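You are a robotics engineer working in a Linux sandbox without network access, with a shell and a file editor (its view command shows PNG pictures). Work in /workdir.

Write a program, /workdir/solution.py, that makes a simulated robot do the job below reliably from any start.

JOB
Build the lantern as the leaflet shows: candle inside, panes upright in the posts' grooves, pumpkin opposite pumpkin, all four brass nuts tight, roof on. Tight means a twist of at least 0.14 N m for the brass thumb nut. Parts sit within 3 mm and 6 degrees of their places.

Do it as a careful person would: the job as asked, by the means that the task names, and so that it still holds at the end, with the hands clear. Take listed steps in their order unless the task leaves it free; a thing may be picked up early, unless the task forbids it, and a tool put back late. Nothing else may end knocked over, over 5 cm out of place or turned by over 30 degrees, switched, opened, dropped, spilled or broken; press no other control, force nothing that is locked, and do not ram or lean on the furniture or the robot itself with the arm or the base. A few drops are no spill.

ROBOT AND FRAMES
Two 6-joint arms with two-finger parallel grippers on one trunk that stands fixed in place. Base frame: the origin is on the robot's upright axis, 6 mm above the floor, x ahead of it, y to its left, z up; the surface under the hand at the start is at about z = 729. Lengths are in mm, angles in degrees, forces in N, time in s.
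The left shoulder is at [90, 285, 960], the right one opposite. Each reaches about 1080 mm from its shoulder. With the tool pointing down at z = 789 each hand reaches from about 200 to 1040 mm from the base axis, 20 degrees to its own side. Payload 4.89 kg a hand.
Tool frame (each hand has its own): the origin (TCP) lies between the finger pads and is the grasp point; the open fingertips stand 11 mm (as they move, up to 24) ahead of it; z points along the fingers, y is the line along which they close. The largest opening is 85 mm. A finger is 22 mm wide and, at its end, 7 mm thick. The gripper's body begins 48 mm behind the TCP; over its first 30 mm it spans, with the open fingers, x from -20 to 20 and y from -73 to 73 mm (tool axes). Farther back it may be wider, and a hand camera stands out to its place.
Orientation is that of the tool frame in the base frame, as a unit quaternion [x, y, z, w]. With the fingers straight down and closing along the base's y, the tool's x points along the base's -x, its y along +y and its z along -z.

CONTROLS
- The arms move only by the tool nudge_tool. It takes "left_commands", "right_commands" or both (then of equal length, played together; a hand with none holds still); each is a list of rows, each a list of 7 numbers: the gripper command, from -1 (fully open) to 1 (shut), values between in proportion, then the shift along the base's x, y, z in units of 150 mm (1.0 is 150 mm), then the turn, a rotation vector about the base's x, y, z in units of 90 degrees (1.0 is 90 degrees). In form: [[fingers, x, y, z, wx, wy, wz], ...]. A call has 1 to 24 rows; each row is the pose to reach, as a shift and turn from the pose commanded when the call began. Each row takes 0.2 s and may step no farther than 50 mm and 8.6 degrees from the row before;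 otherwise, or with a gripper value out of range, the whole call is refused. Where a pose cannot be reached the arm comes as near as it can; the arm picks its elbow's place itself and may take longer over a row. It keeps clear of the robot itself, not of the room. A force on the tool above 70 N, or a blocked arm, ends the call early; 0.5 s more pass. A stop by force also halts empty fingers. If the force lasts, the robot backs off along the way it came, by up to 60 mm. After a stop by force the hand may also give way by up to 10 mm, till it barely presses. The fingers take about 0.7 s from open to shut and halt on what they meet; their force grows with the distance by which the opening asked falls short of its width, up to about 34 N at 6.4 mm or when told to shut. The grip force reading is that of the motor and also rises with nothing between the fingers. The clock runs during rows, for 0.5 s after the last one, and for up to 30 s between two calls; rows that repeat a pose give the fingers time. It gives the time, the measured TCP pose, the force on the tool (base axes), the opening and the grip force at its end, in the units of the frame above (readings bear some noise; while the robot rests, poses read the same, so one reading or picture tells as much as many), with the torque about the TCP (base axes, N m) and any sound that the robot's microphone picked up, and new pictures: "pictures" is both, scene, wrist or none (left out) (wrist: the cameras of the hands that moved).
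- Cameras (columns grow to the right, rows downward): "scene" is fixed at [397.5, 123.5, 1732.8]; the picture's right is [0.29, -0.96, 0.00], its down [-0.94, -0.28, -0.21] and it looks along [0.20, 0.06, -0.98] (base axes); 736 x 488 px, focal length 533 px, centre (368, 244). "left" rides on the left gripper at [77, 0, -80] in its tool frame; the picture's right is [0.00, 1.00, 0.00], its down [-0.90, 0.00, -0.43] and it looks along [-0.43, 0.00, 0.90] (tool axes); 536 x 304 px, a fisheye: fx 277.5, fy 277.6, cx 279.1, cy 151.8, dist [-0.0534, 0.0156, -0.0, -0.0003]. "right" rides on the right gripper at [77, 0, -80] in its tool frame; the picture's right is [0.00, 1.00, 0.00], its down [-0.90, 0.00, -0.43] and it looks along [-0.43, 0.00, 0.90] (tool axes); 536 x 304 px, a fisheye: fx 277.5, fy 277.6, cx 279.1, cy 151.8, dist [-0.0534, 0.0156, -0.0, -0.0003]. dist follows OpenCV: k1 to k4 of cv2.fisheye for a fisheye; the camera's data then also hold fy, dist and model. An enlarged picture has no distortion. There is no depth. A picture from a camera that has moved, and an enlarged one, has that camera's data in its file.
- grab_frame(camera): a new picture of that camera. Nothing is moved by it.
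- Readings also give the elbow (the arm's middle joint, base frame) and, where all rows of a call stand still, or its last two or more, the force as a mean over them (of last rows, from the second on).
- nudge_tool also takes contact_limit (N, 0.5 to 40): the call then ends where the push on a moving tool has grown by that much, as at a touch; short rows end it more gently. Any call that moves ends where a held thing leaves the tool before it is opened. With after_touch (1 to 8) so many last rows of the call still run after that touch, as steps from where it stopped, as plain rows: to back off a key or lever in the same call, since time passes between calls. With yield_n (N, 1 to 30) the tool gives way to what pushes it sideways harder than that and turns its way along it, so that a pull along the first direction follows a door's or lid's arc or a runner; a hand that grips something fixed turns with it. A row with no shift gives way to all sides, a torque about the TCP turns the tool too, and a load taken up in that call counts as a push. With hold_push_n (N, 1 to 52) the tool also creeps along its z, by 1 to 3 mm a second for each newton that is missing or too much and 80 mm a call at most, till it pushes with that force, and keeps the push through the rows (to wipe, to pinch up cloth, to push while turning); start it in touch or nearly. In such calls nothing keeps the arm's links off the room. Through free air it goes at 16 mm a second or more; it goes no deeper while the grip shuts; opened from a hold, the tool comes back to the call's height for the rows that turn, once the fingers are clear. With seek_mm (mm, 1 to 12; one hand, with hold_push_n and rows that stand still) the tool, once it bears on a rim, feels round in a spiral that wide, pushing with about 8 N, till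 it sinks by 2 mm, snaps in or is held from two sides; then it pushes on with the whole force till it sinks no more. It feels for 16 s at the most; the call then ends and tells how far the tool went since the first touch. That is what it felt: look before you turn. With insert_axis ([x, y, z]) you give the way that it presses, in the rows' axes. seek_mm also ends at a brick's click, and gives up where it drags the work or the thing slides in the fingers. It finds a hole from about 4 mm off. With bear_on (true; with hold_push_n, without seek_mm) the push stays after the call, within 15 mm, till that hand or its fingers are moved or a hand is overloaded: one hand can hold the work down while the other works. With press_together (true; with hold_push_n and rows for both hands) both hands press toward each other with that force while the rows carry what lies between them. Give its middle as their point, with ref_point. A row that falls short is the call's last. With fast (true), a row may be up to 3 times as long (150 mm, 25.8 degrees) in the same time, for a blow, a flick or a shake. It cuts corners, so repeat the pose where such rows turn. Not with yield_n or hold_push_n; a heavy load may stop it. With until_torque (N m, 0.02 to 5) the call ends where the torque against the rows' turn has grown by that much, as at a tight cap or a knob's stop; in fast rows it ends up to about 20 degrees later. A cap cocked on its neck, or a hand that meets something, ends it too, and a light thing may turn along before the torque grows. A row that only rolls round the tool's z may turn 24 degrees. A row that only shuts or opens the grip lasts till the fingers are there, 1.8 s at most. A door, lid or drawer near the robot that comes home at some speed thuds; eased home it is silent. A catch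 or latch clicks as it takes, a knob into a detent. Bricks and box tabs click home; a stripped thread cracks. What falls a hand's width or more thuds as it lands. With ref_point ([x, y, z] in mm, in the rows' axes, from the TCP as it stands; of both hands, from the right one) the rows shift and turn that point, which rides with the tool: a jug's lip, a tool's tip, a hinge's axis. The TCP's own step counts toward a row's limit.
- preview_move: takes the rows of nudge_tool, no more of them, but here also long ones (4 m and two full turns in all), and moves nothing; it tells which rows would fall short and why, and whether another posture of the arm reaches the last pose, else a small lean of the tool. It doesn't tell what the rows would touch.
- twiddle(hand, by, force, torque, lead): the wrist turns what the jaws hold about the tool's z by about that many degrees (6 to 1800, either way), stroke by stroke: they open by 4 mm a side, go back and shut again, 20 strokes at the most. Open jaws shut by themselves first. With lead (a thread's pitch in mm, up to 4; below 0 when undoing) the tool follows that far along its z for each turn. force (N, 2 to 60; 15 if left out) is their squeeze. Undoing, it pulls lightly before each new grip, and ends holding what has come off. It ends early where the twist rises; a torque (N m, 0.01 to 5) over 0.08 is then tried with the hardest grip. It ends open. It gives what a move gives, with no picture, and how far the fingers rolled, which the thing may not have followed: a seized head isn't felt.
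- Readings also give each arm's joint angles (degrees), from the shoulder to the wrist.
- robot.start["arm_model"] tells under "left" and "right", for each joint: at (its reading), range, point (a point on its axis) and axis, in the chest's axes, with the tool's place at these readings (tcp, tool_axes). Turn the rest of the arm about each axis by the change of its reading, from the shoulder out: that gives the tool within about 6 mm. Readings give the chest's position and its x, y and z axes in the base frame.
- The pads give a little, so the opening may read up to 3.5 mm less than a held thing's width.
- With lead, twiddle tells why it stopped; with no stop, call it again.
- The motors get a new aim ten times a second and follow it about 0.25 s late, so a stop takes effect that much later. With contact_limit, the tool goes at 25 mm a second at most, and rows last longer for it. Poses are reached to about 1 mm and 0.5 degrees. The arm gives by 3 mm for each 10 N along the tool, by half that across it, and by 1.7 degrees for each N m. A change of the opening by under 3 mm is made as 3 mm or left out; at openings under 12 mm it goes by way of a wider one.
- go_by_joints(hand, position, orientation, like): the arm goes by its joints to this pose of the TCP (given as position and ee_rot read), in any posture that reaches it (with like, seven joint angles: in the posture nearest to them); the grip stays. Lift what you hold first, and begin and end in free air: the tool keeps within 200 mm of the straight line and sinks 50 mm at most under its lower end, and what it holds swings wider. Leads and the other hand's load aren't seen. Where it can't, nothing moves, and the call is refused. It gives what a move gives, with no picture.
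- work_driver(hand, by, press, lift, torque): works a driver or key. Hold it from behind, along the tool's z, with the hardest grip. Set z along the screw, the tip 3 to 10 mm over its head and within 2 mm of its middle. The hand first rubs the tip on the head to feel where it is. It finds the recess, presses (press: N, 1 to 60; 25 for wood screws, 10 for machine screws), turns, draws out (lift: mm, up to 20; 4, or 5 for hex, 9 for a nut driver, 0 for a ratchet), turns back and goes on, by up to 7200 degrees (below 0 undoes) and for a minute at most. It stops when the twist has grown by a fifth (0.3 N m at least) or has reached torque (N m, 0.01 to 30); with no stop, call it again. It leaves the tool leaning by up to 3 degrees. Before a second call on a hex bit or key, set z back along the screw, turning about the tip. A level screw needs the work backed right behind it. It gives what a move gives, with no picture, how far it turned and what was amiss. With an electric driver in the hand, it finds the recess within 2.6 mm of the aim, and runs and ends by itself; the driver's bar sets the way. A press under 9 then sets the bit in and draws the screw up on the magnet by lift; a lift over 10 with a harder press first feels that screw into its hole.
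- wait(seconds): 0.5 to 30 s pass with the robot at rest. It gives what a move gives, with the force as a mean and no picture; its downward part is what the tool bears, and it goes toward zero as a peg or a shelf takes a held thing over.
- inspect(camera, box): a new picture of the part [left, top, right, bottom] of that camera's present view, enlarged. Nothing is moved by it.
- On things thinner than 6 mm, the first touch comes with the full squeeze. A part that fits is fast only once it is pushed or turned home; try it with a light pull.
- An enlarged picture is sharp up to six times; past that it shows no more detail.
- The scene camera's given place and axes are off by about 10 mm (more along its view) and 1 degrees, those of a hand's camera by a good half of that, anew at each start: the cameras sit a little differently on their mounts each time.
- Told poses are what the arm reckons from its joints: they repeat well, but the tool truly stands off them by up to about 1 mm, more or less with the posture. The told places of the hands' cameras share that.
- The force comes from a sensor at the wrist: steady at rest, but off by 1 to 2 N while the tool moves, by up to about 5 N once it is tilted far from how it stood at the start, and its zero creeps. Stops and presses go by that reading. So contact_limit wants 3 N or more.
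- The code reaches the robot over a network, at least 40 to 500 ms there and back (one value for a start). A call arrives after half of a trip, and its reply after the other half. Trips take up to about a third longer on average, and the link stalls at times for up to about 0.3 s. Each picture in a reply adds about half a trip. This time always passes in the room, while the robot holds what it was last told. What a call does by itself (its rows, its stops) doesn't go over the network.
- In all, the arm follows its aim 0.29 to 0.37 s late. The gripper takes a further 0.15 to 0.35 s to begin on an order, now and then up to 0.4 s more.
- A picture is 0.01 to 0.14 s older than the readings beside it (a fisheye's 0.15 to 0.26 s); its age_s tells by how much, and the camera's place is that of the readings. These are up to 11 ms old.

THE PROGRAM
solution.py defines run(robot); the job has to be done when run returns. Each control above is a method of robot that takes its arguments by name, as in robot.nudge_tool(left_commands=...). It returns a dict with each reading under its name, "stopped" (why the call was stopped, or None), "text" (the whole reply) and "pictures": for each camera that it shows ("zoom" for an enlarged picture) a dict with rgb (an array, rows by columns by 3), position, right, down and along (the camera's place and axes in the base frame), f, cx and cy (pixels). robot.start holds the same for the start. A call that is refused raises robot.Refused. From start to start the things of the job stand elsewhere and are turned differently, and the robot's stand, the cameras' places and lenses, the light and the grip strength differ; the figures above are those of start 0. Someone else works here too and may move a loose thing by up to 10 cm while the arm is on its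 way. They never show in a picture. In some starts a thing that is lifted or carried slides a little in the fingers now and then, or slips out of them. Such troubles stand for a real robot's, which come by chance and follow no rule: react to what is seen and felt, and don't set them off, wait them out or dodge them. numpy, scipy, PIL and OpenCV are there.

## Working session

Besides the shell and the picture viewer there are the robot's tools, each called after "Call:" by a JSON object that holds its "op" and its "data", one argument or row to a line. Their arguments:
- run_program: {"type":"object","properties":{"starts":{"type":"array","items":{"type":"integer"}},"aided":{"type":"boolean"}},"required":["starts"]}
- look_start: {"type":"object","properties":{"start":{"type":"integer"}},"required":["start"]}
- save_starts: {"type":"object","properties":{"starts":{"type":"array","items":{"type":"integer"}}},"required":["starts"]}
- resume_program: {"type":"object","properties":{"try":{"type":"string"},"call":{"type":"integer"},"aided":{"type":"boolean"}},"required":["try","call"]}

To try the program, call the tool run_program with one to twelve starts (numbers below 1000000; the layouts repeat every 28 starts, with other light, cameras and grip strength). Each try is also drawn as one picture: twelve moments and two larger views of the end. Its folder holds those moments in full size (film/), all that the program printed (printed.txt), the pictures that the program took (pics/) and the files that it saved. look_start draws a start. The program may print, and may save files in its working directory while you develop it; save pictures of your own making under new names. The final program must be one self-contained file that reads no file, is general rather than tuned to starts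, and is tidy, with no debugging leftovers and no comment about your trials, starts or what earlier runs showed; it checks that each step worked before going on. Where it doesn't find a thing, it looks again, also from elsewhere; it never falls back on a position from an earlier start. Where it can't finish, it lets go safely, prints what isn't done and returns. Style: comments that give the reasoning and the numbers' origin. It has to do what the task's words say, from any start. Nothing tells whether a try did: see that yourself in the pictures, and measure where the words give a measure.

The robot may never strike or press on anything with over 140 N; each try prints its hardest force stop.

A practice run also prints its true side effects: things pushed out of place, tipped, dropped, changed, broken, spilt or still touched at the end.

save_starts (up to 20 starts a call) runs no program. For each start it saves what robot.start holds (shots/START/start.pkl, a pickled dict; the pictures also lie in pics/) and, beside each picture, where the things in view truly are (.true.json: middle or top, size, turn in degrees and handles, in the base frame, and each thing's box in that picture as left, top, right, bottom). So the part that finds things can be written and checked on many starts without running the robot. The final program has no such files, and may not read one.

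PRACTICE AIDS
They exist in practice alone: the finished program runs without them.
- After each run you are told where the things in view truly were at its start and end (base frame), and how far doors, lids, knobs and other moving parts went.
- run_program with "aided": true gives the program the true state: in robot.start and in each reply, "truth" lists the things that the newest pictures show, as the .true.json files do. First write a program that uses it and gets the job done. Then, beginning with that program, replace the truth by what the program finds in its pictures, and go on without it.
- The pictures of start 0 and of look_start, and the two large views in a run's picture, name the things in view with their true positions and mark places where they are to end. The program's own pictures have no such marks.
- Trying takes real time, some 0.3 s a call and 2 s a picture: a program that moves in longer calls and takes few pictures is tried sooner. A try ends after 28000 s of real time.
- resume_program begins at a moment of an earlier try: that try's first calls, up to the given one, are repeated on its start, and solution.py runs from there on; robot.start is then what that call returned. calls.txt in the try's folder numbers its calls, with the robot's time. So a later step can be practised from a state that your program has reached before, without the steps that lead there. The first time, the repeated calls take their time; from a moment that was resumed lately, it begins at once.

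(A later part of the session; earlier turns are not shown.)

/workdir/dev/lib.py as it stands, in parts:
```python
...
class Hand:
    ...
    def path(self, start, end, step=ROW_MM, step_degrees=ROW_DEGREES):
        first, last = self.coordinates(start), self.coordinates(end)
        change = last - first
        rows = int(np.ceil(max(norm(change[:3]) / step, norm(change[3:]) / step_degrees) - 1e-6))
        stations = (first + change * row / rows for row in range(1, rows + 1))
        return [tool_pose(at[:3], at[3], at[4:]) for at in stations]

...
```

View /workdir/tmp/m1.png

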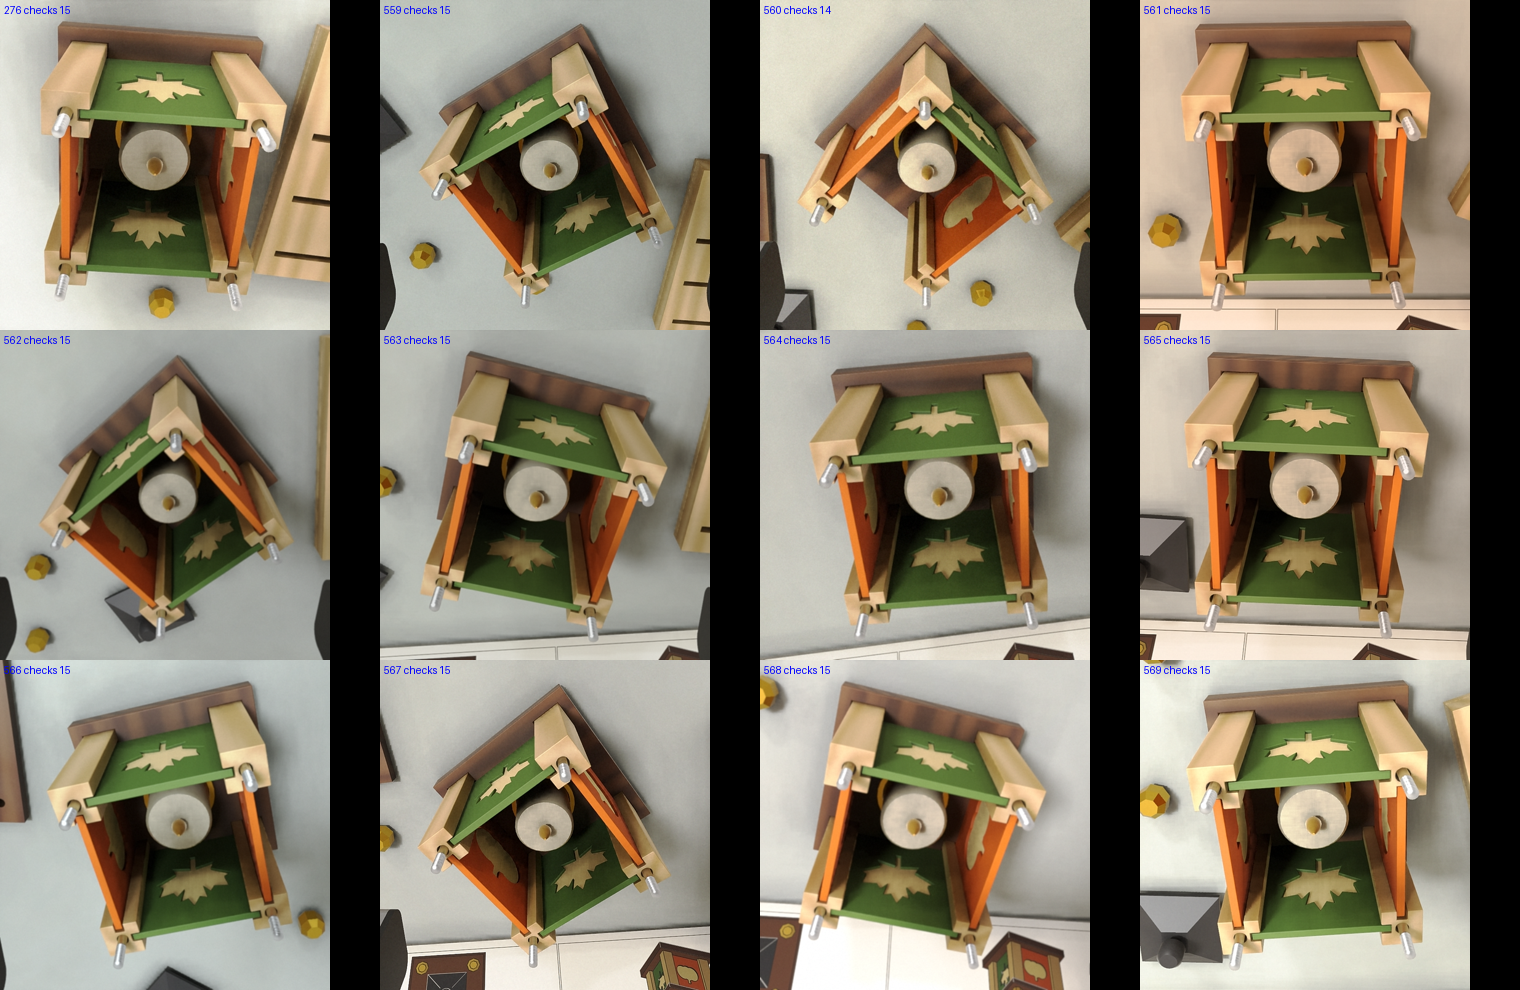

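View /workdir/tmp/m2.png

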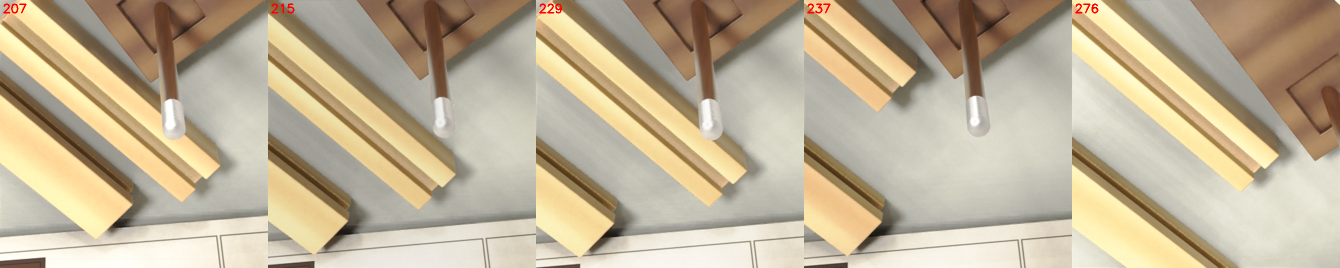

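```bash
cd /workdir && rm -f tmp/m2.png && cat > tmp/again.py <<'EOF'
import glob,os,re
from PIL import Image,ImageDraw
tiles=[]
for d in [f'runs/050_start{s}' for s in (551,552,556,558)]+[f'runs/053_start{s}' for s in (560,561,564,565,568)]:
    F=sorted(glob.glob(d+'/pics/*.png'),key=lambda f:int(os.path.basename(f).split('_')[0]))
    k=''.join('z' if 'zoom' in f else 'w' for f in F)
    for m in list(re.finditer(r'zzw{12}',k))[1:]:
        for f in F[m.start():m.start()+2]:
            im=Image.open(f).convert('RGB'); im.thumbnail((150,150))
            t=Image.new('RGB',(150,150)); t.paste(im); ImageDraw.Draw(t).text((4,4),f'{d[-3:]} {os.path.basename(f)[:3]}',fill=(0,0,255)); tiles.append(t)
m=Image.new('RGB',(150*8,150*((len(tiles)+7)//8)))
for i,t in enumerate(tiles): m.paste(t,(150*(i%8),150*(i//8)))
m.save('tmp/m2.png')
EOF
python3 tmp/again.py
```

```text
(no output)
```

View /workdir/tmp/m2.png

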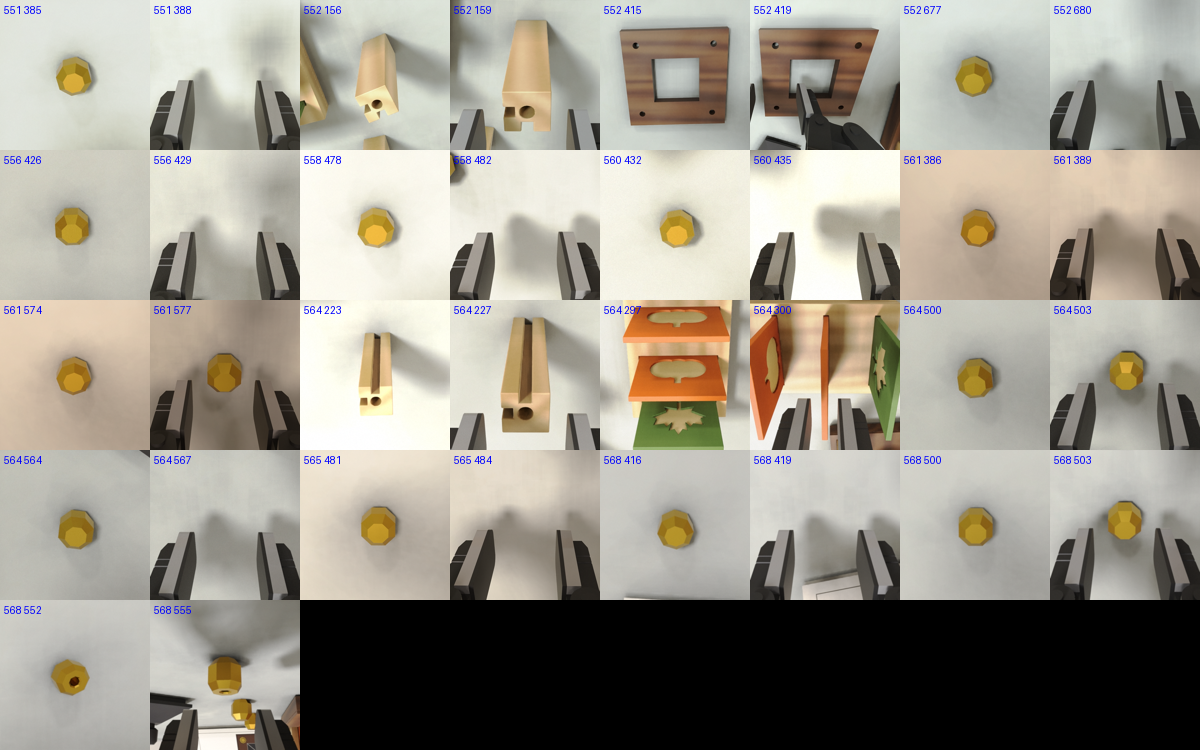

